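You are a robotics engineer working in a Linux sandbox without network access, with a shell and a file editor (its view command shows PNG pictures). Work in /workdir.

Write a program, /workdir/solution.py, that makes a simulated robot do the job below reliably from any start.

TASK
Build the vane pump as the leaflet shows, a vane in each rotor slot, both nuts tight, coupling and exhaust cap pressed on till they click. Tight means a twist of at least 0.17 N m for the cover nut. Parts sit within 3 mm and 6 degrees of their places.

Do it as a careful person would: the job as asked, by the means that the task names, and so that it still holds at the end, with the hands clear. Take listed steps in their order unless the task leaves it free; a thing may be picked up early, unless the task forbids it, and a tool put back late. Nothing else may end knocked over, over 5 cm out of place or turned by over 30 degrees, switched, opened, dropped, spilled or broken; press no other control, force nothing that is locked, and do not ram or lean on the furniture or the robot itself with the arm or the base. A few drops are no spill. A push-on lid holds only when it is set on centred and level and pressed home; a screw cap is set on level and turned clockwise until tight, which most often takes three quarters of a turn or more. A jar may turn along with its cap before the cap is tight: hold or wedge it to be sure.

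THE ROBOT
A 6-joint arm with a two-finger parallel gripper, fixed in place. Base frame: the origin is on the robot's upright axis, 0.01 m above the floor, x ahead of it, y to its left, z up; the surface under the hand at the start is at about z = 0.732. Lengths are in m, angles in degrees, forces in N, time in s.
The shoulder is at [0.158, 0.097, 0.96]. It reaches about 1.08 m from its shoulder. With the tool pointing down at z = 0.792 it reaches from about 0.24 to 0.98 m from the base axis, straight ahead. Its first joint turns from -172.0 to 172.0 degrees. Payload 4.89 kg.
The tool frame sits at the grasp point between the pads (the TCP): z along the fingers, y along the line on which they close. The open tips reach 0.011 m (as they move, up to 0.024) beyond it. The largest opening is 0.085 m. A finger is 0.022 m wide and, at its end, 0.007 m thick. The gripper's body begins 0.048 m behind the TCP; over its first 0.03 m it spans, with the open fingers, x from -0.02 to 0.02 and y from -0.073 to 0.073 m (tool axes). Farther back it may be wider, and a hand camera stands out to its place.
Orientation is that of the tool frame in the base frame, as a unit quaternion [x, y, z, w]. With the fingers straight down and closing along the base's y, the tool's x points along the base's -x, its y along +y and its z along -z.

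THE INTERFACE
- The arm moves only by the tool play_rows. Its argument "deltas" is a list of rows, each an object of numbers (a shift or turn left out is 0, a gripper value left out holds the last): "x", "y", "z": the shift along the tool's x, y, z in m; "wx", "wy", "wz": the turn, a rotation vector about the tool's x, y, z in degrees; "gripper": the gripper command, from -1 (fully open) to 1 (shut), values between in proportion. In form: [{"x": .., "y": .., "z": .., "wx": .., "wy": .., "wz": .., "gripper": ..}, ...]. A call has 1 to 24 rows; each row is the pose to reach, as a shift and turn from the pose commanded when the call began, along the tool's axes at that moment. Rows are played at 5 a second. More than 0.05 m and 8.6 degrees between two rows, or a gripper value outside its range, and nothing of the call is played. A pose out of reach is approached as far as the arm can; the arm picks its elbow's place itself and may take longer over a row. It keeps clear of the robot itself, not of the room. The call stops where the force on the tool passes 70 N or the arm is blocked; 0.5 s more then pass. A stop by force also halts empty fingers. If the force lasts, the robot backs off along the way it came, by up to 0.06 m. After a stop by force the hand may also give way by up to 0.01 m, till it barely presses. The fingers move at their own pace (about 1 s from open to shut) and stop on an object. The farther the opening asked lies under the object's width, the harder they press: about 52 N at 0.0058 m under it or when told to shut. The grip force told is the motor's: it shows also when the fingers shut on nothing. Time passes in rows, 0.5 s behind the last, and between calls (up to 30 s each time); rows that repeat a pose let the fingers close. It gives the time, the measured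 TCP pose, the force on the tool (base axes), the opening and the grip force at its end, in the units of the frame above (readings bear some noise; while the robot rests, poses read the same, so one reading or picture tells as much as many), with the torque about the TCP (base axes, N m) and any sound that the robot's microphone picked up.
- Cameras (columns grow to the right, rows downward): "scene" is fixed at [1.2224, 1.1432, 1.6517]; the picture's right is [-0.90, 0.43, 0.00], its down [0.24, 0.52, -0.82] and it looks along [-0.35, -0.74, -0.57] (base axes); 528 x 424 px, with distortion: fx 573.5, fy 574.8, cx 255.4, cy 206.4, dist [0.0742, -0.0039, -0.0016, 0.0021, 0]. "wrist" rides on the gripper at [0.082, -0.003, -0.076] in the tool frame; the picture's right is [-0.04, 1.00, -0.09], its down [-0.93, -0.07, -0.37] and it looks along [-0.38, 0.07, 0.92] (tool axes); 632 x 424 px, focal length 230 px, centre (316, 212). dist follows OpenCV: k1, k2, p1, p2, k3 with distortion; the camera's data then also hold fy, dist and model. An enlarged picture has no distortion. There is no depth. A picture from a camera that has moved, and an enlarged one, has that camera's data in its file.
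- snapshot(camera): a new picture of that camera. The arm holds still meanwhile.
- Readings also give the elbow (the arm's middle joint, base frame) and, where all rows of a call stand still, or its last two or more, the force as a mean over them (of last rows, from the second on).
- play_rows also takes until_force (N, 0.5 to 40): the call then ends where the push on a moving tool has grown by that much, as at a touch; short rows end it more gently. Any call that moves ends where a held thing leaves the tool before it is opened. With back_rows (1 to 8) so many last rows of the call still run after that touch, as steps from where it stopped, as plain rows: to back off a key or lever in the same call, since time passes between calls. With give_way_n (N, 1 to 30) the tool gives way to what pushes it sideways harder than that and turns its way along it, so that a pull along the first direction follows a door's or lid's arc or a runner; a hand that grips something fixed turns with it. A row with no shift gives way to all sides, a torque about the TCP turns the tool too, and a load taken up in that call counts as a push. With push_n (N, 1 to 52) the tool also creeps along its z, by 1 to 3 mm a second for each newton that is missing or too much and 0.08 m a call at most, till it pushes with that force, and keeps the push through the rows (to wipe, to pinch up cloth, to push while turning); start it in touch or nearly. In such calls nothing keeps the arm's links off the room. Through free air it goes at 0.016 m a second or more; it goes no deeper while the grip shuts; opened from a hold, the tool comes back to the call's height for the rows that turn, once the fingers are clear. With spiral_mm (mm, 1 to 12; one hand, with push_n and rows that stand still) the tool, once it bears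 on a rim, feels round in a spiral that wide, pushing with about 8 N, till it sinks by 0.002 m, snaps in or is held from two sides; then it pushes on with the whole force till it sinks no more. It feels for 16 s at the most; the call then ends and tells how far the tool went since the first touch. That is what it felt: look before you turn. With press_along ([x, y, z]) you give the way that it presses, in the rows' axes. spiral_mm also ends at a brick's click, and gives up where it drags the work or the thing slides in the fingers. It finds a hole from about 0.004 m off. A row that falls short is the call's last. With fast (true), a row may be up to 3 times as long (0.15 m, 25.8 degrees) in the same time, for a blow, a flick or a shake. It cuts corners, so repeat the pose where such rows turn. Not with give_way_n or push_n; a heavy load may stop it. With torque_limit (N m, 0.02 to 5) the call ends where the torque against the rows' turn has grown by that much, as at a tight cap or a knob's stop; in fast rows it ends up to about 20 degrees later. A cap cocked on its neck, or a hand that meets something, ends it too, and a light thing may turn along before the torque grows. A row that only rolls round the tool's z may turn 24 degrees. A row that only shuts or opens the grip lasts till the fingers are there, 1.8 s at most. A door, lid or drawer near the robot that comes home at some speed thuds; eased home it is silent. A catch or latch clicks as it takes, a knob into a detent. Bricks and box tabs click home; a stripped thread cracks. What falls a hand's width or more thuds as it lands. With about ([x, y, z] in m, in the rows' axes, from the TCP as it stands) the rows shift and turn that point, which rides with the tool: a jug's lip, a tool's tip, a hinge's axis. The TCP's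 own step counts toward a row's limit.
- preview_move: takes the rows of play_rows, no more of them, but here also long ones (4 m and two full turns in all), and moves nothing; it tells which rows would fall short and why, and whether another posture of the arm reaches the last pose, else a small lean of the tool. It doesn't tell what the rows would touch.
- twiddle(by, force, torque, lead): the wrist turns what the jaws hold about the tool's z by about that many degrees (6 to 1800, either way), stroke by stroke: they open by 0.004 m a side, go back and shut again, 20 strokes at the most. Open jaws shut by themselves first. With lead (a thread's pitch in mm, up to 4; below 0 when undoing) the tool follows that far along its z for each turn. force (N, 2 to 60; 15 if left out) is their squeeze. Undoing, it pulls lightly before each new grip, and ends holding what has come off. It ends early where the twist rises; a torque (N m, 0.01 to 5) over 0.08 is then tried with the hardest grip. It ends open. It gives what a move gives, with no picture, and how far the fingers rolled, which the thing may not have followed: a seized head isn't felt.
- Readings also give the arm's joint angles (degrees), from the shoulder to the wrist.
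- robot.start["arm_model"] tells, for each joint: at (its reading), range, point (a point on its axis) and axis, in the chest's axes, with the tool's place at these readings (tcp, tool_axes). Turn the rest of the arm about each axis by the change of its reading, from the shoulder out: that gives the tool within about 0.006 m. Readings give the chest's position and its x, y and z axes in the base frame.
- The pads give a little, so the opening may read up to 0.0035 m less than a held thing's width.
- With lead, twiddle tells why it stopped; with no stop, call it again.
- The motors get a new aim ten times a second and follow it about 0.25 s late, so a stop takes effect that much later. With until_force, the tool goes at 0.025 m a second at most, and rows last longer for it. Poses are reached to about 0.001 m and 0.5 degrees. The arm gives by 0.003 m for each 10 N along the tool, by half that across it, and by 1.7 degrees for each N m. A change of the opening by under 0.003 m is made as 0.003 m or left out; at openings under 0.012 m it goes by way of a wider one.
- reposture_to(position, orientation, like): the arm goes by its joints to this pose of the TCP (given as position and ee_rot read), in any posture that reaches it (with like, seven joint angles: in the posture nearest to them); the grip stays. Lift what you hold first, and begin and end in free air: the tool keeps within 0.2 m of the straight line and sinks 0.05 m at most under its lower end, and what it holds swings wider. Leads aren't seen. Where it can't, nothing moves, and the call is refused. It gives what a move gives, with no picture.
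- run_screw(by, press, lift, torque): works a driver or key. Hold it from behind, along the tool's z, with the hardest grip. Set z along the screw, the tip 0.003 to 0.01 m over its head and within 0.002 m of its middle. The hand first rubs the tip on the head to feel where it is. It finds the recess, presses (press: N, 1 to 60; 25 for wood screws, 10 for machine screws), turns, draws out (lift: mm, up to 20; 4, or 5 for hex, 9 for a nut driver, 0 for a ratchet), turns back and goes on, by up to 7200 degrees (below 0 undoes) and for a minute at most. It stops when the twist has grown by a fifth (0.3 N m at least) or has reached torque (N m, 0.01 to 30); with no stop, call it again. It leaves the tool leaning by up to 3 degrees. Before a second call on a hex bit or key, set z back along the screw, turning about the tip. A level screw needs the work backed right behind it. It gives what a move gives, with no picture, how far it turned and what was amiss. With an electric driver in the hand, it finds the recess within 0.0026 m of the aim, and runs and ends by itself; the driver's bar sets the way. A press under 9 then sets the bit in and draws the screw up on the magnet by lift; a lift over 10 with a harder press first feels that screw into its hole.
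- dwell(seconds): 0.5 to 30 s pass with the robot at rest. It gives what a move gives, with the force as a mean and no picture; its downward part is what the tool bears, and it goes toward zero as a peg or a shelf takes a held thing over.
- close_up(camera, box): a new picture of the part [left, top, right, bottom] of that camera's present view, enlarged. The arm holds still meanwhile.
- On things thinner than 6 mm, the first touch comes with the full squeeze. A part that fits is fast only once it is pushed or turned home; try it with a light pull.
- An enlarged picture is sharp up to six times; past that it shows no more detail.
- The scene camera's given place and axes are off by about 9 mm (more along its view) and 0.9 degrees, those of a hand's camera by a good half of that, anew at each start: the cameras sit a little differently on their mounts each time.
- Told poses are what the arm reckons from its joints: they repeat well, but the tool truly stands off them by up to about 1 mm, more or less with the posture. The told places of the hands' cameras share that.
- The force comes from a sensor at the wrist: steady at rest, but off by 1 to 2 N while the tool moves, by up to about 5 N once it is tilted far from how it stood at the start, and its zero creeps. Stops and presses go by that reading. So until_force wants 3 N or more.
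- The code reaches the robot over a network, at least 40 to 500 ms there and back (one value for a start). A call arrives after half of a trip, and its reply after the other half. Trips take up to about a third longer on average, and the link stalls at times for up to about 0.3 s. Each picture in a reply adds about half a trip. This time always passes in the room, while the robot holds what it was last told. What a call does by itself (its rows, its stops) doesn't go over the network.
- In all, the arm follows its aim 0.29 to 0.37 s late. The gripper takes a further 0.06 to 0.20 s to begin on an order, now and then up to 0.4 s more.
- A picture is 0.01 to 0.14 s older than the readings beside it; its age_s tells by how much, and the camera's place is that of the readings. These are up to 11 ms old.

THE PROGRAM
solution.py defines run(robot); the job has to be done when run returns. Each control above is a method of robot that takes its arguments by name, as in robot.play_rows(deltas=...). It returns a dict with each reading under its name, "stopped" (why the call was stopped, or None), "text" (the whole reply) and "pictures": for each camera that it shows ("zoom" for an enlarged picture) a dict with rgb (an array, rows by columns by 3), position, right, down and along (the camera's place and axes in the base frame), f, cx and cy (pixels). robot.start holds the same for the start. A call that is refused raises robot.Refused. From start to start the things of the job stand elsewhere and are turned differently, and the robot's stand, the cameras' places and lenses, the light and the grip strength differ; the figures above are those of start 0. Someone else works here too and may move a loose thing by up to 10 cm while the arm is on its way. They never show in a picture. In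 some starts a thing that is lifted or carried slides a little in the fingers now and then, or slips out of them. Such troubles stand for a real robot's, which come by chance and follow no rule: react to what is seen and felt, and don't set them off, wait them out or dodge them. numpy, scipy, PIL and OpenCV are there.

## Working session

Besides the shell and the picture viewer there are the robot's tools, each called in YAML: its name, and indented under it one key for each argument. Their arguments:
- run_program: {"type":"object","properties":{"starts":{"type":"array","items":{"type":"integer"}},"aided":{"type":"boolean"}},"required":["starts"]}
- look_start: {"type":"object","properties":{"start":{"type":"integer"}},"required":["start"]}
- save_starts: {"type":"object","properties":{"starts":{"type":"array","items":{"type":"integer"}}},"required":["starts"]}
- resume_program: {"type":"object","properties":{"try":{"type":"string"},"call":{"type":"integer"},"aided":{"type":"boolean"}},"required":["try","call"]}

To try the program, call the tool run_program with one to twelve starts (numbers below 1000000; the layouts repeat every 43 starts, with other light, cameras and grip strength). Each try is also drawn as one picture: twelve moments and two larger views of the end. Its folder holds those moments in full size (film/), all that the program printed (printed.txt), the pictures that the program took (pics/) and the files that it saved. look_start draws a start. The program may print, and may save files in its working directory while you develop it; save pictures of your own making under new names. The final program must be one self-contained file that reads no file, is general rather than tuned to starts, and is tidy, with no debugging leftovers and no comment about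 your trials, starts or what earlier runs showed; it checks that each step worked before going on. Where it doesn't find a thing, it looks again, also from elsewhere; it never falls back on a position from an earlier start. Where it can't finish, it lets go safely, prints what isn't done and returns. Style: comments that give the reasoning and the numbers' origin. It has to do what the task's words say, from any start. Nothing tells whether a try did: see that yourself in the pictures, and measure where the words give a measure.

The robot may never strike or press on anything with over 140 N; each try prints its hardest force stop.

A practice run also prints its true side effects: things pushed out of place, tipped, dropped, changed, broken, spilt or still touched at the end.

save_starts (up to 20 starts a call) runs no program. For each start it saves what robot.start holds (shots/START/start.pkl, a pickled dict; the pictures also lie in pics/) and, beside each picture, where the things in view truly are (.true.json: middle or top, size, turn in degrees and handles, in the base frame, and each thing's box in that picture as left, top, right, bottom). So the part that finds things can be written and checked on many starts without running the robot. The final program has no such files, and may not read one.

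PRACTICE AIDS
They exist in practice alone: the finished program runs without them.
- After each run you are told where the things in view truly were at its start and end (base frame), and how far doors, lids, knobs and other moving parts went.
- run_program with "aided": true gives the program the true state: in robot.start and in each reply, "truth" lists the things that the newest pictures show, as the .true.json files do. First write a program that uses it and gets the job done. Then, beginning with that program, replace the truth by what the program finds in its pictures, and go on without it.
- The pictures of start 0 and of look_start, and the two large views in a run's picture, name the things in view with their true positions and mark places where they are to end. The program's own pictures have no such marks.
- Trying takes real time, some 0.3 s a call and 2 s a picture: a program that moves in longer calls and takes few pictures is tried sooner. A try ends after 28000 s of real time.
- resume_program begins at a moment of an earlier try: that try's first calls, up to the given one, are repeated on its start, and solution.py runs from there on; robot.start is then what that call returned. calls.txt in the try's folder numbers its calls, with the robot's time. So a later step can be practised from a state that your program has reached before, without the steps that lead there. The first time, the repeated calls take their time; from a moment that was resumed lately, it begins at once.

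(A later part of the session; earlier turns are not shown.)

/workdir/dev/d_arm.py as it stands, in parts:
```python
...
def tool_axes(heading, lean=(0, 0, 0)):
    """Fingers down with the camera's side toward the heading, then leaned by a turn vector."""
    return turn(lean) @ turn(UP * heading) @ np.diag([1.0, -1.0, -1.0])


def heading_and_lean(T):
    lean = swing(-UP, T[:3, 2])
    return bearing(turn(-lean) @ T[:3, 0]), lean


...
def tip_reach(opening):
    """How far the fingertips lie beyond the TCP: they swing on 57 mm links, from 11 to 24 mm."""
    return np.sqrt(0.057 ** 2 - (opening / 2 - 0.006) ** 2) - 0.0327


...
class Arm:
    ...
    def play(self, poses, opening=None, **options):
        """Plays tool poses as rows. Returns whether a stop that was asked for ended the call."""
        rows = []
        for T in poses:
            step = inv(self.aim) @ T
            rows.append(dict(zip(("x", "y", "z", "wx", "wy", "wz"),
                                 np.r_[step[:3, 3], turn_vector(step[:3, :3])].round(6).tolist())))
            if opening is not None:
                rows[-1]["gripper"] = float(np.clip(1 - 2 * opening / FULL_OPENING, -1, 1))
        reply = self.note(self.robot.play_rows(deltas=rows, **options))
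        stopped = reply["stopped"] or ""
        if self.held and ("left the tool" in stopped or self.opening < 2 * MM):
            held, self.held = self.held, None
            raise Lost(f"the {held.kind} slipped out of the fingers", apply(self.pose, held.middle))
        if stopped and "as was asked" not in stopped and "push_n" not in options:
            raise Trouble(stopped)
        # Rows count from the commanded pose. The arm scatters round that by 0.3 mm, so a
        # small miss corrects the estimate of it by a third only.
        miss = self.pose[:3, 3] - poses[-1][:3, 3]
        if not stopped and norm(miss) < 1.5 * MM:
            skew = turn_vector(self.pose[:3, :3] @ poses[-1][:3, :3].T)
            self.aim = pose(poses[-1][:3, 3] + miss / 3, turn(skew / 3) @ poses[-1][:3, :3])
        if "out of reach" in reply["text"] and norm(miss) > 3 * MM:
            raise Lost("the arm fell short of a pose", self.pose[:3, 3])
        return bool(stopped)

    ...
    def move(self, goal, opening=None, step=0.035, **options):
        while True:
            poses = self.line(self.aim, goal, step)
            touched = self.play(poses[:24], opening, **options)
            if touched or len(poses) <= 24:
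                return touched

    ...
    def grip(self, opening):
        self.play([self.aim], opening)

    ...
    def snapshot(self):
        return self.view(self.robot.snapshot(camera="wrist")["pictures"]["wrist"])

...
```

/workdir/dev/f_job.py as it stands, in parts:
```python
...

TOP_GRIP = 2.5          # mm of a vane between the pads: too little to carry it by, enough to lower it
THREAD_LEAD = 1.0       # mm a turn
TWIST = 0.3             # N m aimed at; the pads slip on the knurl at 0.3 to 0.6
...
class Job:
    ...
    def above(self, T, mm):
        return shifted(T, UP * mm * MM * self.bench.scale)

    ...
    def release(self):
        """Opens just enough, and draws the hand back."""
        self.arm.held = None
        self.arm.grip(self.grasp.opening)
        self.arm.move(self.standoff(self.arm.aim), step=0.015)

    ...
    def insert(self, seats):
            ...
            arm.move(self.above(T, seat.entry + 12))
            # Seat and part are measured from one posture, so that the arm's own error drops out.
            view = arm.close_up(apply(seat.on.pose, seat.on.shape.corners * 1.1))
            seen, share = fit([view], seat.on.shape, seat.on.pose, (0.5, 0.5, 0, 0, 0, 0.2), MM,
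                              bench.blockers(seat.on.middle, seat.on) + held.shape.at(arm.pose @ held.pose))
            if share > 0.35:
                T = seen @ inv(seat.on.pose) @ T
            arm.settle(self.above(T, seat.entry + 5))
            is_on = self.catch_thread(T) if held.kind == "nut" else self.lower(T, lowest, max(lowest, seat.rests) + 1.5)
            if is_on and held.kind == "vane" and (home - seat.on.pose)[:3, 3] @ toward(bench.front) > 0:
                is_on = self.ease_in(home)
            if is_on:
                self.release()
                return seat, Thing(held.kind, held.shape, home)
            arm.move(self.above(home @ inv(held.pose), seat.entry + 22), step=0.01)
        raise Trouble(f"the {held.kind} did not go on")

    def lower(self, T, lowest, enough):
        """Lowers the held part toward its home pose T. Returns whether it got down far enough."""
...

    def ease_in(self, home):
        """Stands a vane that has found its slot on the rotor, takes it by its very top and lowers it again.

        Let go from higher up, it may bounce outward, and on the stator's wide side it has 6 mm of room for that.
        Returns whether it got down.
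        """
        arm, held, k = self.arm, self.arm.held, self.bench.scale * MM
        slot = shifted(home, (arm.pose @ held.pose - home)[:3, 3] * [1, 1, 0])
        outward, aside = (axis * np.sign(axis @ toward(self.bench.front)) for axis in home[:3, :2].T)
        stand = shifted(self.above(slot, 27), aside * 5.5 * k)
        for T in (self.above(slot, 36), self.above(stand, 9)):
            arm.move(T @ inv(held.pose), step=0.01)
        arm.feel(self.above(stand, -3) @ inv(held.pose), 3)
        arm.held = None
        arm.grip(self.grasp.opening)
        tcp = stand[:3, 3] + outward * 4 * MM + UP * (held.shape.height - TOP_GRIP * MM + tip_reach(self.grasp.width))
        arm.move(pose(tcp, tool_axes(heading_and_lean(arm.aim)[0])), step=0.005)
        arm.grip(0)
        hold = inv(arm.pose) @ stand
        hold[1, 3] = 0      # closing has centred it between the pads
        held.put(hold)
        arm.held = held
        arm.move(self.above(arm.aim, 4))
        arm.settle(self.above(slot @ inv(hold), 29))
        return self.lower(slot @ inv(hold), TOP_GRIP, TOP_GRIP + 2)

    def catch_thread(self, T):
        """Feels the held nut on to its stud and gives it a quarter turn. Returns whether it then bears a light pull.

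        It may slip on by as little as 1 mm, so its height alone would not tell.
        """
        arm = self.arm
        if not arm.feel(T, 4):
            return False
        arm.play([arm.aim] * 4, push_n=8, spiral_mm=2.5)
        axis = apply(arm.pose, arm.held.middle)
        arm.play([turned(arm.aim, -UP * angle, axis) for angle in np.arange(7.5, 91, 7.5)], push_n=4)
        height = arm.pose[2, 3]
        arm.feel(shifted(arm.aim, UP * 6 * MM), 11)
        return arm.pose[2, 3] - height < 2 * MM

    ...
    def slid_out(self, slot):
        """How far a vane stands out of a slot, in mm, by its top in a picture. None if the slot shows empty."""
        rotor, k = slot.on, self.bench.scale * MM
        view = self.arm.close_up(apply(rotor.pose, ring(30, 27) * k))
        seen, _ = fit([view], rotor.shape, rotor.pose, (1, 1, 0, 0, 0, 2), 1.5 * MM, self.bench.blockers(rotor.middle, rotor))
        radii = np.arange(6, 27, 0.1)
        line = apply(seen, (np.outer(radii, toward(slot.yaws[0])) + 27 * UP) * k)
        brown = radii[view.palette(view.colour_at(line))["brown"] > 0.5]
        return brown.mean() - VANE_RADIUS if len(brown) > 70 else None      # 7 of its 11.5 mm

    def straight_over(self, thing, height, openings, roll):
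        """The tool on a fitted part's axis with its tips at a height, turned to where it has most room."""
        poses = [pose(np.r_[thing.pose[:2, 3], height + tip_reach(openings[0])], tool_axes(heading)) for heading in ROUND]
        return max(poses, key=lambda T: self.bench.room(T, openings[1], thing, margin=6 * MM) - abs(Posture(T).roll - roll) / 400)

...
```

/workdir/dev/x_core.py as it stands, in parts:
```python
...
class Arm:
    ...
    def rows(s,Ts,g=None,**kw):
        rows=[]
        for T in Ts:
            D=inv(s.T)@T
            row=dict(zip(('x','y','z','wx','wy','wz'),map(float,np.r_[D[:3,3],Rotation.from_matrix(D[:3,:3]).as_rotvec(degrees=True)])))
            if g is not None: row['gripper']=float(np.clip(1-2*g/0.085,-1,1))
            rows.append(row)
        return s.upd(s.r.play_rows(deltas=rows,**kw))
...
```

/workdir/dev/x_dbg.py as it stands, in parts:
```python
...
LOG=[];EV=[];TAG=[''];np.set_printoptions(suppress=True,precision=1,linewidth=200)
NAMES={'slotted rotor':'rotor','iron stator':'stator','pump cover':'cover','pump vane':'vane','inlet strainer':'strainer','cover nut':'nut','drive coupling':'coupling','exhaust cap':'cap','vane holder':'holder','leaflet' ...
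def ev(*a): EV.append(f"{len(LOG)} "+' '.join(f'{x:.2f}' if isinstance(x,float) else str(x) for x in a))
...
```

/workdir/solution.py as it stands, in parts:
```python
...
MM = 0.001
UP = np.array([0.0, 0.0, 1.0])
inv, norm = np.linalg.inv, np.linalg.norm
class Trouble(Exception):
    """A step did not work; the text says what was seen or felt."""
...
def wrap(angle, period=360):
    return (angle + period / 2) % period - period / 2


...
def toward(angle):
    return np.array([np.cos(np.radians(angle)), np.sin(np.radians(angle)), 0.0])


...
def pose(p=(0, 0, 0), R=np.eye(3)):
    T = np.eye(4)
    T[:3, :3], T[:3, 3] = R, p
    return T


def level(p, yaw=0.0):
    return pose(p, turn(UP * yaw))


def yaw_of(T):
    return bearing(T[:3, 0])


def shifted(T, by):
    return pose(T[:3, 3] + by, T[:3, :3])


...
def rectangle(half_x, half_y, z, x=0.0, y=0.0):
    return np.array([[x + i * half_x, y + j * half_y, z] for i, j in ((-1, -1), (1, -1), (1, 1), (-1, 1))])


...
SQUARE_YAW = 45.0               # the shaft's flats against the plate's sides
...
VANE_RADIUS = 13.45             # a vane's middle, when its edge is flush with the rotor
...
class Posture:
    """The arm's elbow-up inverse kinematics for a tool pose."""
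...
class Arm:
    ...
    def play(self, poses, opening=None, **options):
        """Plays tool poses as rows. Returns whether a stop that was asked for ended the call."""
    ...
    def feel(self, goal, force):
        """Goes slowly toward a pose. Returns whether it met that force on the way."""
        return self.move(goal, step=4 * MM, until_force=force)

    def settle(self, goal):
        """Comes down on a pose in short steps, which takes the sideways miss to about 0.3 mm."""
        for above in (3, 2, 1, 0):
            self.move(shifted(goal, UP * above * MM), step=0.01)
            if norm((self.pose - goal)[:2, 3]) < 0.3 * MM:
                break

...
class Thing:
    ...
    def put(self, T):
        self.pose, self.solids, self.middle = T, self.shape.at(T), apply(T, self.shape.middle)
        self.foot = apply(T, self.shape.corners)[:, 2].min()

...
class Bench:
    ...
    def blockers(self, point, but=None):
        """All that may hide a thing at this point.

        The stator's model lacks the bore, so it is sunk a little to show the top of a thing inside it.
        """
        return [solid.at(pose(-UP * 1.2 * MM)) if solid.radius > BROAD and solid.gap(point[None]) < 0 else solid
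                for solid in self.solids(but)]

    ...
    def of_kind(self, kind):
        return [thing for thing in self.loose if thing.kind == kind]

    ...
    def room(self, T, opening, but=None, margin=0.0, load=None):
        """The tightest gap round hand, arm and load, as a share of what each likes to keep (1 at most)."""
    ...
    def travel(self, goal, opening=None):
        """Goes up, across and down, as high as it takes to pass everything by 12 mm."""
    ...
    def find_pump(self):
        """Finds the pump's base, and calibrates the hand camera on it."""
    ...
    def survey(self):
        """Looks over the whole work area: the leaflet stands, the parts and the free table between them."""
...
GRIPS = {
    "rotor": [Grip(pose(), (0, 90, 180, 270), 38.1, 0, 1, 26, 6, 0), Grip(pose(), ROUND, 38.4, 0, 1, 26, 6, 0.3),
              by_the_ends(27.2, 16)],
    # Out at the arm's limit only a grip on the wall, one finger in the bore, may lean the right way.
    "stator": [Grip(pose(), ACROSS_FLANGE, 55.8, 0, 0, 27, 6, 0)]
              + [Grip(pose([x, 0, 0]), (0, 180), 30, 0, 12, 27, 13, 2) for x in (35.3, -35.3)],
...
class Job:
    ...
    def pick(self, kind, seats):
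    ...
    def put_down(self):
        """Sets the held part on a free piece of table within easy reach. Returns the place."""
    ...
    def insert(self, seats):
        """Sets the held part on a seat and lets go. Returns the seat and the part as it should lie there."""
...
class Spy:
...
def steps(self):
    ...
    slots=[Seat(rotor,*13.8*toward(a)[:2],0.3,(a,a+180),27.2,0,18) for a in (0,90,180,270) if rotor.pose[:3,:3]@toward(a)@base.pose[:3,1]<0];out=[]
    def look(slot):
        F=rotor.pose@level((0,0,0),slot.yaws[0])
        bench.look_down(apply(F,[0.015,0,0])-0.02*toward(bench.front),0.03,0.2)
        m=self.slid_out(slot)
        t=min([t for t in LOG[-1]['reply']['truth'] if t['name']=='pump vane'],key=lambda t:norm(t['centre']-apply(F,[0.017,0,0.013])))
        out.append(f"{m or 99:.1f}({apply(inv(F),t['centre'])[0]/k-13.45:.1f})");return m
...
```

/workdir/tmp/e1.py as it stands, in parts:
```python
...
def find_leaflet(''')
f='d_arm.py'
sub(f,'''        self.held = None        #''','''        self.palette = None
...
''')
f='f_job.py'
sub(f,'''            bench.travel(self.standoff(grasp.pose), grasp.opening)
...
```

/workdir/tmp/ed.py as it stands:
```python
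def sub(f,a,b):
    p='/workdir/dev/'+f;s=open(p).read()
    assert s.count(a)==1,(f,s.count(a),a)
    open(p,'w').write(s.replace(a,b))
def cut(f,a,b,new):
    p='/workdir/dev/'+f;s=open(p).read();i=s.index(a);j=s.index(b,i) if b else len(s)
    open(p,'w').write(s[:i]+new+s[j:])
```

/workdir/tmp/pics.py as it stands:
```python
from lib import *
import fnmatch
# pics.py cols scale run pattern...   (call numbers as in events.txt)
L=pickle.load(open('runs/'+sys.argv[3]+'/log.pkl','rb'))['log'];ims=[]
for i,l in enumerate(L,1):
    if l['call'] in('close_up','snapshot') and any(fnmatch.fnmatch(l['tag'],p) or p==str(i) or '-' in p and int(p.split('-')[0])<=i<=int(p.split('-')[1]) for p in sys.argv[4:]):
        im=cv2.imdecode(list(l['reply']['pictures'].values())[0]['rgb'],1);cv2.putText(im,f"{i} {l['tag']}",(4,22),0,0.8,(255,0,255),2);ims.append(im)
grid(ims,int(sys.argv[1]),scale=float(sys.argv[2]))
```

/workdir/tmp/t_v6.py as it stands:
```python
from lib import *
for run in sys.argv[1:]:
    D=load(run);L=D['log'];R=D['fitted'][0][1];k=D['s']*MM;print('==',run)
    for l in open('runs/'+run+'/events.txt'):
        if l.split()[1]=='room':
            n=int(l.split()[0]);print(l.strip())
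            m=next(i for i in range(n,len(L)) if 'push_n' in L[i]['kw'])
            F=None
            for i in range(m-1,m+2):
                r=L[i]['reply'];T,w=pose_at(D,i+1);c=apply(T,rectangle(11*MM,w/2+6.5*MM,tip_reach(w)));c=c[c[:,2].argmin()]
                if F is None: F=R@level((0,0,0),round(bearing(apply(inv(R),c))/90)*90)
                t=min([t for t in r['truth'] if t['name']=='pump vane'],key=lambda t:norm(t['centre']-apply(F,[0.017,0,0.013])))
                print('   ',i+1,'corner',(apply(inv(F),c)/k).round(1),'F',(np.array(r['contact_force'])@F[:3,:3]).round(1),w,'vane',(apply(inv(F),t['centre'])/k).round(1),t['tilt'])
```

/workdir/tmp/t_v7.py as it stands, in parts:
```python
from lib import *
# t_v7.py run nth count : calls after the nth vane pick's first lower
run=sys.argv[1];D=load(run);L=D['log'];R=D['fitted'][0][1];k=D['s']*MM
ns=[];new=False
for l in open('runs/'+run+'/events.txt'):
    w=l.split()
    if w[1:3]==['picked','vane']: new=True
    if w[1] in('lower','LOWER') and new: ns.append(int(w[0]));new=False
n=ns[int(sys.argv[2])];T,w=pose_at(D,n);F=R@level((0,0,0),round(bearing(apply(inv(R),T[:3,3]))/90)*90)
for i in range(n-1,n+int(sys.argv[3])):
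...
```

```bash
cd /workdir && cp dev/x_e2.py dev/x_e3.py; python - <<'EOF'
import sys;sys.path.insert(0,'tmp')
from ed import *
sub('d_arm.py','''        if stopped and "as was asked" not in stopped and "push_n" not in options:''','''        if stopped and not ("as was asked" in stopped or "left the tool" in stopped or "push_n" in options):''')
EOF
cat > dev/x_e2.py <<'EOF'

def steps(self):
    bench=self.bench;arm=self.arm
    bench.find_pump();bench.survey();k=bench.scale*MM;rows=[]
    GRIPS['vane']=GRIPS['vane'][:1]
    def vane(p):
        vs=[t for t in LOG[-1]['reply']['truth'] if t['name']=='pump vane']
        return min(vs,key=lambda t:norm(t['centre']-p))
    variants=[(5,0),(4,0),(4,3.2),(3,3.2),(2.2,3.2),(1.5,3.2)]
    t0=_t.time();n=0
    for _ in range(4):
        try:
            if not bench.of_kind('vane') or _t.time()-t0>600: break
            self.pick('vane',[]);spot=self.put_down()
        except Trouble as e: rows.append(str(e));continue
        arm.snapshot();R=tool_axes(heading_and_lean(arm.aim)[0]);t=vane(spot)
        while t['tilt']<25 and _t.time()-t0<700:
            d,w=variants[n%len(variants)];n+=1
            c=np.array(t['centre']);c-=R[:,1]*((c-arm.aim[:3,3])@R[:,1])*0.9
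            T=pose(np.r_[c[:2],bench.table+27*k-d*MM+tip_reach(0.004)]+R[:,0]*0.004,R)
            arm.move(T,step=0.01);arm.grip(w*MM);r=LOG[-1]['reply'];a=vane(c);z=arm.pose[2,3]-T[2,3]
            arm.grip(0.0079);t=vane(c)
            rows.append(f"d{d} w{w} : {d-z/MM:.1f}/{r['grip_width']*1000:.1f}/{r['grip_force']:.0f}"+(f"/t{a['tilt']},{t['tilt']}" if a['tilt']+t['tilt']>1 else ''))
            if t['tilt']>25 and len(variants)>1: variants.remove((d,w))
        arm.move(shifted(arm.aim,UP*0.06))
        bench.loose.append(Thing('nut',bench.shapes['stator'],level(spot)))
    open('rows.txt','w').write('\n'.join(rows)+'\n')
    return []
Job.steps=steps
EOF
cat dev/[a-f]_*.py dev/x_dbg.py dev/x_e2.py > solution.py && python -c "import solution"
```

```text
(no output)
```

run_program:
  starts: [17,19]
  aided: true

```text
start 17: the program ran to its end; ended at 843 s after 507 calls; force stops 0; side effects: none; picture: runs/034_start17/film.png
truly, at the start (base frame, m): slotted rotor middle [0.83, -0.082, 0.753], turned -8.0 degrees; iron stator middle [0.955, 0.24, 0.753], turned 72.0 degrees; pump cover middle [0.893, 0.123, 0.748], turned -131.0 degrees; pump vane middle [0.614, -0.091, 0.761], turned 66.0 degrees; pump vane middle [0.609, -0.126, 0.761], turned 42.0 degrees; pump vane middle [0.586, -0.15, 0.761], turned 42.0 degrees; pump vane middle [0.564, -0.165, 0.761], turned 51.0 degrees; inlet strainer middle [0.529, -0.2, 0.751], turned -123.0 degrees; cover nut middle [0.564, -0.083, 0.749], turned -139.0 degrees; cover nut middle [0.574, 0.033, 0.749], turned 34.0 degrees; drive coupling middle [0.444, -0.108, 0.751], turned 122.0 degrees; exhaust cap middle [0.755, 0.159, 0.75], turned 61.0 degrees; vane holder middle [0.597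, -0.125, 0.748], turned -129.0 degrees
truly, at the end (base frame, m): slotted rotor middle [0.83, -0.082, 0.753], turned -8.0 degrees; iron stator middle [0.955, 0.24, 0.753], turned 72.0 degrees; pump cover middle [0.893, 0.123, 0.748], turned -131.0 degrees; pump vane middle [0.526, -0.298, 0.742], turned -114.0 degrees; pump vane middle [0.805, 0.256, 0.753], turned 41.0 degrees; pump vane middle [0.65, 0.1, 0.742], turned -139.0 degrees; pump vane middle [0.67, -0.191, 0.742], turned 51.0 degrees; inlet strainer middle [0.529, -0.2, 0.751], turned -123.0 degrees; cover nut middle [0.564, -0.083, 0.749], turned -139.0 degrees; cover nut middle [0.574, 0.033, 0.749], turned 34.0 degrees; drive coupling middle [0.444, -0.108, 0.751], turned 122.0 degrees; exhaust cap middle [0.755, 0.159, 0.75], turned 61.0 degrees; vane holder middle [0.597, -0.125, 0.748], turned -129.0 degrees
Not fitted: rotor, stator, vane, vane, vane, vane, cover, nut, nut, coupling, cap, strainer.
real 776 cpu 16

start 19: the program ran to its end; ended at 848 s after 558 calls; force stops 0; side effects: none; picture: runs/034_start19/film.png
truly, at the start (base frame, m): slotted rotor middle [0.751, 0.236, 0.76], turned -122.0 degrees; iron stator middle [0.876, 0.383, 0.76], turned -74.0 degrees; pump cover middle [0.94, 0.253, 0.755], turned -43.0 degrees; pump vane middle [0.617, -0.075, 0.767], turned -124.0 degrees; pump vane middle [0.601, -0.083, 0.767], turned 58.0 degrees; pump vane middle [0.594, -0.107, 0.767], turned 61.0 degrees; pump vane middle [0.551, -0.145, 0.767], turned 48.0 degrees; inlet strainer middle [0.85, 0.001, 0.758], turned 96.0 degrees; cover nut middle [0.8, -0.068, 0.756], turned -8.0 degrees; cover nut middle [0.657, 0.094, 0.756], turned -86.0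 degrees; drive coupling middle [0.537, 0.062, 0.758], turned -111.0 degrees; exhaust cap middle [0.786, 0.297, 0.757], turned 132.0 degrees; vane holder middle [0.592, -0.097, 0.755], turned -123.0 degrees
truly, at the end (base frame, m): slotted rotor middle [0.751, 0.236, 0.76], turned -122.0 degrees; iron stator middle [0.876, 0.383, 0.76], turned -74.0 degrees; pump cover middle [0.94, 0.253, 0.755], turned -43.0 degrees; pump vane middle [0.704, -0.081, 0.76], turned -124.0 degrees; pump vane middle [0.681, 0.001, 0.749], turned 59.0 degrees; pump vane middle [0.515, -0.028, 0.749], turned -121.0 degrees; pump vane middle [0.65, 0.186, 0.749], turned -135.0 degrees; inlet strainer middle [0.85, 0.001, 0.758], turned 96.0 degrees; cover nut middle [0.8, -0.068, 0.756], turned -8.0 degrees; cover nut middle [0.657, 0.094, 0.756], turned -86.0 degrees; drive coupling middle [0.537, 0.062, 0.758], turned -111.0 degrees; exhaust cap middle [0.786, 0.297, 0.757], turned 132.0 degrees
Not fitted: rotor, stator, vane, vane, vane, vane, cover, nut, nut, coupling, cap, strainer.
real 770 cpu 17
```

```bash
cd /workdir && python - <<'EOF'
import re,glob,collections
for f in sorted(glob.glob('runs/034_*/rows.txt')):
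    S=collections.defaultdict(list)
    for l in open(f):
        a,_,b=l.strip().partition(' : ');S[a].append(b)
    for k,v in sorted(S.items()): print(k,len(v),' '.join(v[:4]),'| odd:',' '.join(x for x in v if '/t' in x)[:200])
EOF
```

```text
d1.5 w3.2 5 1.3/2.3/0 1.9/3.9/0 1.4/2.8/0/t1,1 1.8/3.2/0/t2,0 | odd: 1.4/2.8/0/t1,1 1.8/3.2/0/t2,0 1.5/3.9/0/t90,90
d2.2 w3.2 3 2.0/3.9/0 1.9/3.9/0 0.5/0.0/0/t0,90 | odd: 0.5/0.0/0/t0,90
d3 w3.2 13 3.2/3.9/51/t1,1 3.0/3.7/50 3.0/3.7/16/t2,1 3.4/3.9/51 | odd: 3.2/3.9/51/t1,1 3.0/3.7/16/t2,1 2.7/3.7/16/t3,0 3.5/3.9/51/t7,11 3.0/3.7/51/t1,1 3.0/3.7/50/t3,2 3.5/3.7/52/t6,10 3.0/3.7/51/t7,12 3.0/3.7/14/t7,12 2.9/2.3/0/t90,90
d4 w0 34 4.1/3.9/52 4.5/3.9/52/t1,1 3.8/3.9/52 4.5/3.9/52/t1,1 | odd: 4.5/3.9/52/t1,1 4.5/3.9/52/t1,1 4.6/3.9/52/t3,1 4.1/3.9/52/t1,1 3.8/3.9/52/t3,2 4.3/3.9/51/t3,1 4.2/3.9/51/t7,11 3.9/3.9/52/t6,11 4.2/3.9/51/t7,2 4.0/3.9/52/t2,0 4.3/3.9/52/t5,0 3.9/3.9/52/t5,0 3.8/3.
d4 w3.2 37 3.2/3.9/52 4.3/3.9/51 4.0/3.9/52 4.3/3.9/17 | odd: 4.0/3.9/46/t2,2 3.4/3.9/51/t6,1 4.1/3.9/14/t1,1 3.7/3.9/14/t2,2 4.3/3.9/52/t4,0 4.2/3.9/51/t7,11 3.9/3.9/14/t6,11 4.0/3.9/51/t7,11 4.0/3.9/16/t2,1 4.0/3.9/51/t5,0 3.9/3.9/51/t6,10 3.8/3.9/51/t7,11 3.7
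d5 w0 34 5.3/3.9/52 4.8/3.9/51/t1,1 4.9/3.9/51 4.3/3.9/51 | odd: 4.8/3.9/51/t1,1 4.5/3.9/51/t4,1 4.9/3.9/51/t1,1 5.0/3.9/51/t2,1 4.8/3.9/52/t1,1 4.2/3.9/51/t7,11 5.0/3.9/51/t6,10 4.9/3.9/51/t6,10 5.5/3.9/52/t3,1 4.6/3.9/52/t3,0 4.9/3.9/52/t5,0 4.9/3.9/52/t6,10 5.4/
d1.5 w3.2 16 1.4/3.7/0 1.2/4.1/0/t8,13 2.0/3.7/0 1.5/4.1/0 | odd: 1.2/4.1/0/t8,13 1.5/4.1/0/t6,11 1.4/4.1/0/t9,14 1.9/3.3/0/t7,13 1.2/2.2/0/t4,3 1.5/4.1/0/t2,1 0.9/4.1/0/t2,0 1.6/4.1/0/t3,0 1.4/3.0/0/t4,1 1.2/3.0/0/t90,90
d2.2 w3.2 3 2.2/3.7/0 2.1/3.0/12/t7,2 1.4/4.1/0/t90,90 | odd: 2.1/3.0/12/t7,2 1.4/4.1/0/t90,90
d3 w3.2 8 2.8/3.7/45 3.1/3.7/45 3.3/3.7/46/t8,13 2.6/3.7/45/t1,1 | odd: 3.3/3.7/46/t8,13 2.6/3.7/45/t1,1 3.3/3.7/45/t2,2 3.9/3.7/45/t4,1 3.5/3.7/45/t7,11 2.9/3.3/44/t17,90
d4 w0 39 4.1/3.7/46 4.2/3.7/45/t1,1 4.4/4.1/46/t7,11 4.1/3.7/46/t1,1 | odd: 4.2/3.7/45/t1,1 4.4/4.1/46/t7,11 4.1/3.7/46/t1,1 3.8/3.7/46/t4,0 4.4/4.1/46/t6,10 3.8/3.7/45/t6,11 4.3/3.7/45/t1,2 4.3/3.7/45/t3,2 3.6/3.7/46/t5,0 3.6/3.7/45/t3,1 4.3/4.1/46/t4,1 4.1/3.7/45/t4,1 3.8/3
d4 w3.2 39 4.0/3.7/46 3.9/3.7/45 4.1/4.1/14/t6,10 3.9/3.7/14/t1,1 | odd: 4.1/4.1/14/t6,10 3.9/3.7/14/t1,1 3.6/3.7/46/t4,0 3.5/3.7/45/t6,11 3.8/3.7/46/t7,12 4.2/3.7/46/t2,1 4.4/3.7/45/t3,2 3.5/3.7/46/t6,11 4.4/3.7/46/t3,2 4.1/4.1/46/t4,0 4.1/3.7/46/t4,0 4.4/4.1/45/t6,10 4.1
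d5 w0 38 5.2/3.7/46 5.2/3.7/46 5.0/4.1/46/t5,10 4.9/3.7/45/t2,1 | odd: 5.0/4.1/46/t5,10 4.9/3.7/45/t2,1 4.8/3.7/46/t3,2 4.4/3.7/46/t5,9 5.0/4.1/46/t6,10 4.4/3.7/45/t3,2 5.3/4.1/46/t4,8 5.1/3.7/46/t2,0 5.1/4.1/46/t3,2 4.8/4.1/45/t4,1 5.3/4.1/45/t4,9 4.7/4.1/46/t5,9 5.6/3.
```

```bash
cd /workdir; python - <<'EOF'
import sys;sys.path.insert(0,'tmp')
from ed import *
cut('f_job.py','    def ease_in(','    def catch_thread(','')
cut('f_job.py','TOP_GRIP =','THREAD_LEAD','')
cut('f_job.py','''            is_on = self.catch''','''        raise Trouble(f"the {held.kind} did not go on")''','''            if (self.catch_thread(T) if held.kind == "nut" else
                    self.lower(T, lowest, max(lowest, seat.rests) + 1.5)):
                self.release()
                return seat, Thing(held.kind, held.shape, home)
            arm.move(self.above(T, seat.entry + 22), step=0.01)
''')
sub('f_job.py','''    def straight_over(self''','''    def walk_in(self, slot, out):
        """Sets one corner of a fingertip on a vane that has slid out, and walks it back in.

        Drawn straight it would only tip. Swung to and fro within the rotor's play, its foot slides and follows.
        """
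        arm, bench, k, hub = self.arm, self.bench, self.bench.scale * MM, slot.on.pose[:3, 3]
        heading, opening, ways = yaw_of(slot.on.pose) + slot.yaws[0], 0.06, []
        centred = heading - wrap(heading - yaw_of(bench.base.pose) - SQUARE_YAW, 90)
        spot = (VANE_RADIUS + out + 3.5) * k * toward(heading)
        for spin, side in itertools.product((90, -90), (15, -15)):
            R = tool_axes(heading + spin, 12 * toward(heading + 90) + side * toward(heading))
            corners = rectangle(11 * MM, opening / 2 + 6.5 * MM, tip_reach(opening)) @ R.T
            ways.append(pose(hub + spot + 27 * k * UP - corners[corners[:, 2].argmin()], R))
        T = max(ways, key=lambda T: bench.room(self.above(T, 4), opening) - abs(Posture(T).roll) / 1000)
        ev('room', float(heading - centred))
        bench.travel(self.above(T, 45), opening)
        arm.settle(self.above(T, 5))
        arm.feel(self.above(T, -2), 3)
        swings = [0] + 5 * [5, 5, -5, -5] + [0, 0, 0]
        radii = np.linspace(norm(spot), (VANE_RADIUS + 3) * k, len(swings))
        arm.play([shifted(arm.aim, radius * toward(centred + angle) - spot) for radius, angle in zip(radii, swings)],
                 push_n=4, press_along=(-UP @ T[:3, :3]).tolist())
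        arm.move(shifted(arm.aim, UP * 0.045), step=0.01)

    def straight_over(self''')
sub('f_job.py','''        radii = np.arange(6, 27, 0.1)
''','''        rotor.put(pose(rotor.pose[:3, 3], seen[:3, :3]))
        radii = np.arange(6, 27, 0.1)
''')
sub('f_job.py','(1, 1, 0, 0, 0, 2), 1.5 * MM, self.bench.blockers(rotor','(1, 1, 0, 0, 0, 4), 1.5 * MM, self.bench.blockers(rotor')
s=open('dev/x_e3.py').read().replace('13.8*','18.3*').replace('''        look(slot)
''','''        for _ in range(4):
            m=look(slot)
            if m is None or m<1: break
            self.walk_in(slot,m)
        out.append('|')
''')
open('dev/x_e3.py','w').write(s)
EOF
cat dev/[a-f]_*.py dev/x_dbg.py dev/x_e3.py > solution.py && python -c "import solution"
```

```text
(no output)
```

run_program:
  starts: [17,19]
  aided: true

```text
start 17: the program ran to its end; ended at 402 s after 212 calls; force stops 0; side effects: none; picture: runs/035_start17/film.png
truly, at the start (base frame, m): slotted rotor middle [0.83, -0.082, 0.753], turned -8.0 degrees; iron stator middle [0.955, 0.24, 0.753], turned 72.0 degrees; pump cover middle [0.893, 0.123, 0.748], turned -131.0 degrees; pump vane middle [0.614, -0.091, 0.761], turned 66.0 degrees; pump vane middle [0.609, -0.126, 0.761], turned 42.0 degrees; pump vane middle [0.586, -0.15, 0.761], turned 42.0 degrees; pump vane middle [0.564, -0.165, 0.761], turned 51.0 degrees; inlet strainer middle [0.529, -0.2, 0.751], turned -123.0 degrees; cover nut middle [0.564, -0.083, 0.749], turned -139.0 degrees; cover nut middle [0.574, 0.033, 0.749], turned 34.0 degrees; drive coupling middle [0.444, -0.108, 0.751], turned 122.0 degrees; exhaust cap middle [0.755, 0.159, 0.75], turned 61.0 degrees; vane holder middle [0.597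, -0.125, 0.748], turned -129.0 degrees
truly, at the end (base frame, m): slotted rotor middle [0.761, 0.015, 0.794], turned -1.0 degrees; iron stator middle [0.759, 0.017, 0.794], turned 45.0 degrees; pump cover middle [0.893, 0.123, 0.748], turned -131.0 degrees; pump vane middle [0.747, 0.015, 0.794], turned 90.0 degrees; pump vane middle [0.609, -0.126, 0.761], turned 42.0 degrees; pump vane middle [0.586, -0.15, 0.761], turned 42.0 degrees; pump vane middle [0.761, 0.03, 0.794], turned 179.0 degrees; inlet strainer middle [0.529, -0.2, 0.751], turned -123.0 degrees; cover nut middle [0.564, -0.083, 0.749], turned -139.0 degrees; cover nut middle [0.574, 0.033, 0.749], turned 34.0 degrees; drive coupling middle [0.444, -0.108, 0.751], turned 122.0 degrees; exhaust cap middle [0.755, 0.159, 0.75], turned 61.0 degrees; vane holder middle [0.597, -0.125, 0.748], turned -129.0 degrees
4.7(4.6) 3.3(3.6) 2.3(2.6) 1.7(1.6) | 5.4(5.6) 4.5(4.6) 3.8(3.6) 2.6(2.6) |
Not fitted: rotor, stator, vane, vane, vane, vane, cover, nut, nut, coupling, cap, strainer.
real 402 cpu 16

start 19: the program ran to its end; ended at 376 s after 213 calls; force stops 0; side effects: none; picture: runs/035_start19/film.png
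truly, at the start (base frame, m): slotted rotor middle [0.751, 0.236, 0.76], turned -122.0 degrees; iron stator middle [0.876, 0.383, 0.76], turned -74.0 degrees; pump cover middle [0.94, 0.253, 0.755], turned -43.0 degrees; pump vane middle [0.617, -0.075, 0.767], turned -124.0 degrees; pump vane middle [0.601, -0.083, 0.767], turned 58.0 degrees; pump vane middle [0.594, -0.107, 0.767], turned 61.0 degrees; pump vane middle [0.551, -0.145, 0.767], turned 48.0 degrees; inlet strainer middle [0.85, 0.001, 0.758], turned 96.0 degrees; cover nut middle [0.8, -0.068, 0.756], turned -8.0 degrees; cover nut middle [0.657, 0.094, 0.756], turned -86.0 degrees; drive coupling middle [0.537, 0.062, 0.758], turned -111.0 degrees; exhaust cap middle [0.786, 0.297, 0.757], turned 132.0 degrees; vane holder middle [0.592, -0.097, 0.755], turned -123.0 degrees
truly, at the end (base frame, m): slotted rotor middle [0.794, 0.127, 0.799], turned -96.0 degrees; iron stator middle [0.792, 0.129, 0.8], turned 40.0 degrees; pump cover middle [0.94, 0.253, 0.755], turned -43.0 degrees; pump vane middle [0.617, -0.075, 0.767], turned -124.0 degrees; pump vane middle [0.601, -0.082, 0.767], turned 57.0 degrees; pump vane middle [0.683, 0.03, 0.749], turned -61.0 degrees; inlet strainer middle [0.85, 0.001, 0.758], turned 96.0 degrees; cover nut middle [0.8, -0.068, 0.756], turned -8.0 degrees; cover nut middle [0.657, 0.094, 0.756], turned -86.0 degrees; drive coupling middle [0.537, 0.062, 0.758], turned -111.0 degrees; exhaust cap middle [0.786, 0.297, 0.757], turned 132.0 degrees
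the stator is not where it was seen; looking again
5.2(6.0) 4.8(5.0) 4.2(4.0) 3.3(4.0) | the vane slipped out of the fingers the vane slipped out of the fingers the fingers met something on the way down to the vane
Not fitted: rotor, stator, vane, vane, vane, vane, cover, nut, nut, coupling, cap, strainer.
real 389 cpu 24
```

```bash
cd /workdir; grep -v -E "reject" runs/035_start19/events.txt | cut -c1-170 | tail -n 22; grep room runs/035_start17/events.txt | xargs; python tmp/t_v6.py 035_start19 | head -9;  python tmp/pics.py 3 0.7 035_start19 185-213
```

```text
108 measure stator 0.84 [ 0.1 -0.2  0. ] err[ 0.   0.5 -0.1] yaw-0 tilt0/0
113 picked stator cost 0.83 lean 0 direct True w 54.40 H [-0.  -0.  16.5]
117   hold [-1.4 -0.1  7. ] [-0.2  0.2 -0.6] err[ 0.2  0.4 -0.3] yaw-0 tilt0/0
121   lower [0.3 0.1 0.3] -2.00 1.50 sight 0.76 [-0.1 -0.1]
125   seen stator 0.93 [0.2 0.8] err[ 0.2  1.2 -0.8] yaw0 tilt0/0
129 measure vane 0.51 [ 0.1  0.  -0. ] err[-0.5  0.5  0.1] yaw-3 tilt0/0
134 picked vane cost 0.93 lean 0 direct True w 3.70 H [-0.1 -0.  23. ]
137   hold [0. 0. 0.] [0. 0. 0.] err[-0.4  0.3 -0.5] yaw0 tilt0/0
144   lower [ 0.  -0.1 15.4] 16.00 17.50 sight 0.88 [-0.2  0. ]
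148 room -0.40
155 room -0.30
165 room -0.80
172 room -0.80
184 measure vane 0.58 [ 0.5 -0.2  0. ] err[0.1 0.1 0.1] yaw-1 tilt0/0
189 picked vane cost 0.94 lean 0 direct True w 3.70 H [-0.2 -0.  22.6]
191    ! travel ['heard: thud', 'stopped in row 12: the held thing left the tool; the commanded pose is now the measured one']
191 RAISE travel the vane slipped out of the fingers
195 measure vane 0.55 [-0.4  0.2 -0. ] err[-0.1  0.8  0.1] yaw-0 tilt0/0
203    ! pick ['stopped in row 5: the held thing left the tool; the commanded pose is now the measured one']
203 RAISE pick the vane slipped out of the fingers
207 measure vane 0.51 [-0.3  0.3  0. ] err[0.3 1.1 0.1] yaw1 tilt0/0
211 RAISE pick the fingers met something on the way down to the vane
128 room 0.05 137 room -0.06 147 room 1.09 154 room 1.07 181 room 0.68 189 room -0.23 197 room -0.80 204 room -0.47
== 035_start19
148 room -0.40
    151 corner [22.   0.2 26.2] F [-0.6 -0.3  3.3] 0.0596 vane [19.5  0.9 13.6] 0
    152 corner [17.1 -0.2 26.5] F [-0.  -0.7  4. ] 0.0599 vane [16.4  0.6 14.6] 8
    153 corner [16.4 -0.2 71.5] F [-0.6 -0.4 -0. ] 0.0596 vane [18.4  0.8 13.6] 0
155 room -0.30
    161 corner [21.7  0.8 26.1] F [-0.9 -0.5  3.1] 0.0596 vane [18.4  0.8 13.6] 0
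    162 corner [16.6 -0.4 26.5] F [-0.  -0.6  3.7] 0.0599 vane [15.4  0.5 14.6] 8
    163 corner [16.9 -0.2 70.3] F [-0.2 -0.   0.3] 0.0596 vane [17.4  0.7 13.6] 0
```

View /workdir/tmp/m.png

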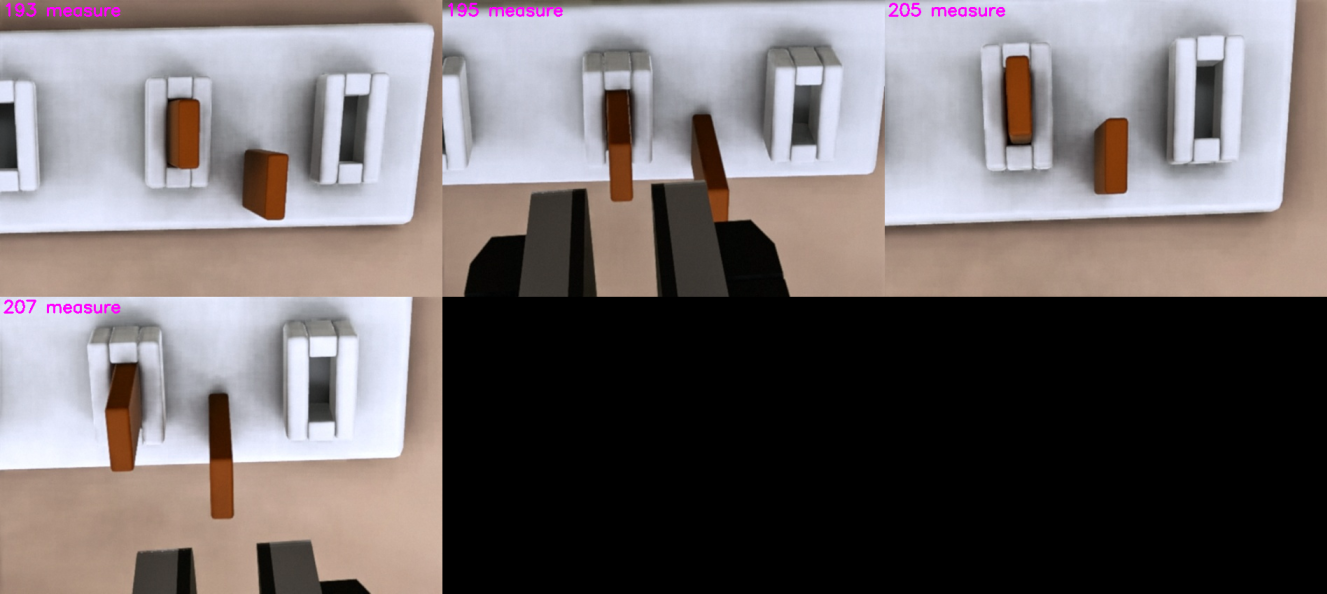

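```bash
cd /workdir && python - <<'EOF'
import sys;sys.path.insert(0,'tmp')
from ed import *
cut('f_job.py','''        swings = [0] + 5''','''        arm.move(shifted(arm.aim, UP * 0.045), step=0.01)''','''        for inward in np.arange(1.5, out + 1.5, 0.75):
            reach, level_with = norm(spot) - inward * k, shifted(T, UP * (arm.aim - T)[2, 3])
            arm.play([shifted(level_with, reach * toward(centred + angle) - spot) for angle in 3 * [6, 6, 6, 0, -6, -6, -6, 0]],
                     push_n=4, press_along=(-UP @ T[:3, :3]).tolist())
''')
EOF
sed -i 's/for i in range(m-1,m+2):/for i in range(m-1,next(i for i in range(m,len(L)) if "push_n" not in L[i]["kw"])+1):/' tmp/t_v6.py
cat dev/[a-f]_*.py dev/x_dbg.py dev/x_e3.py > solution.py && python -c "import solution"
```

```text
(no output)
```

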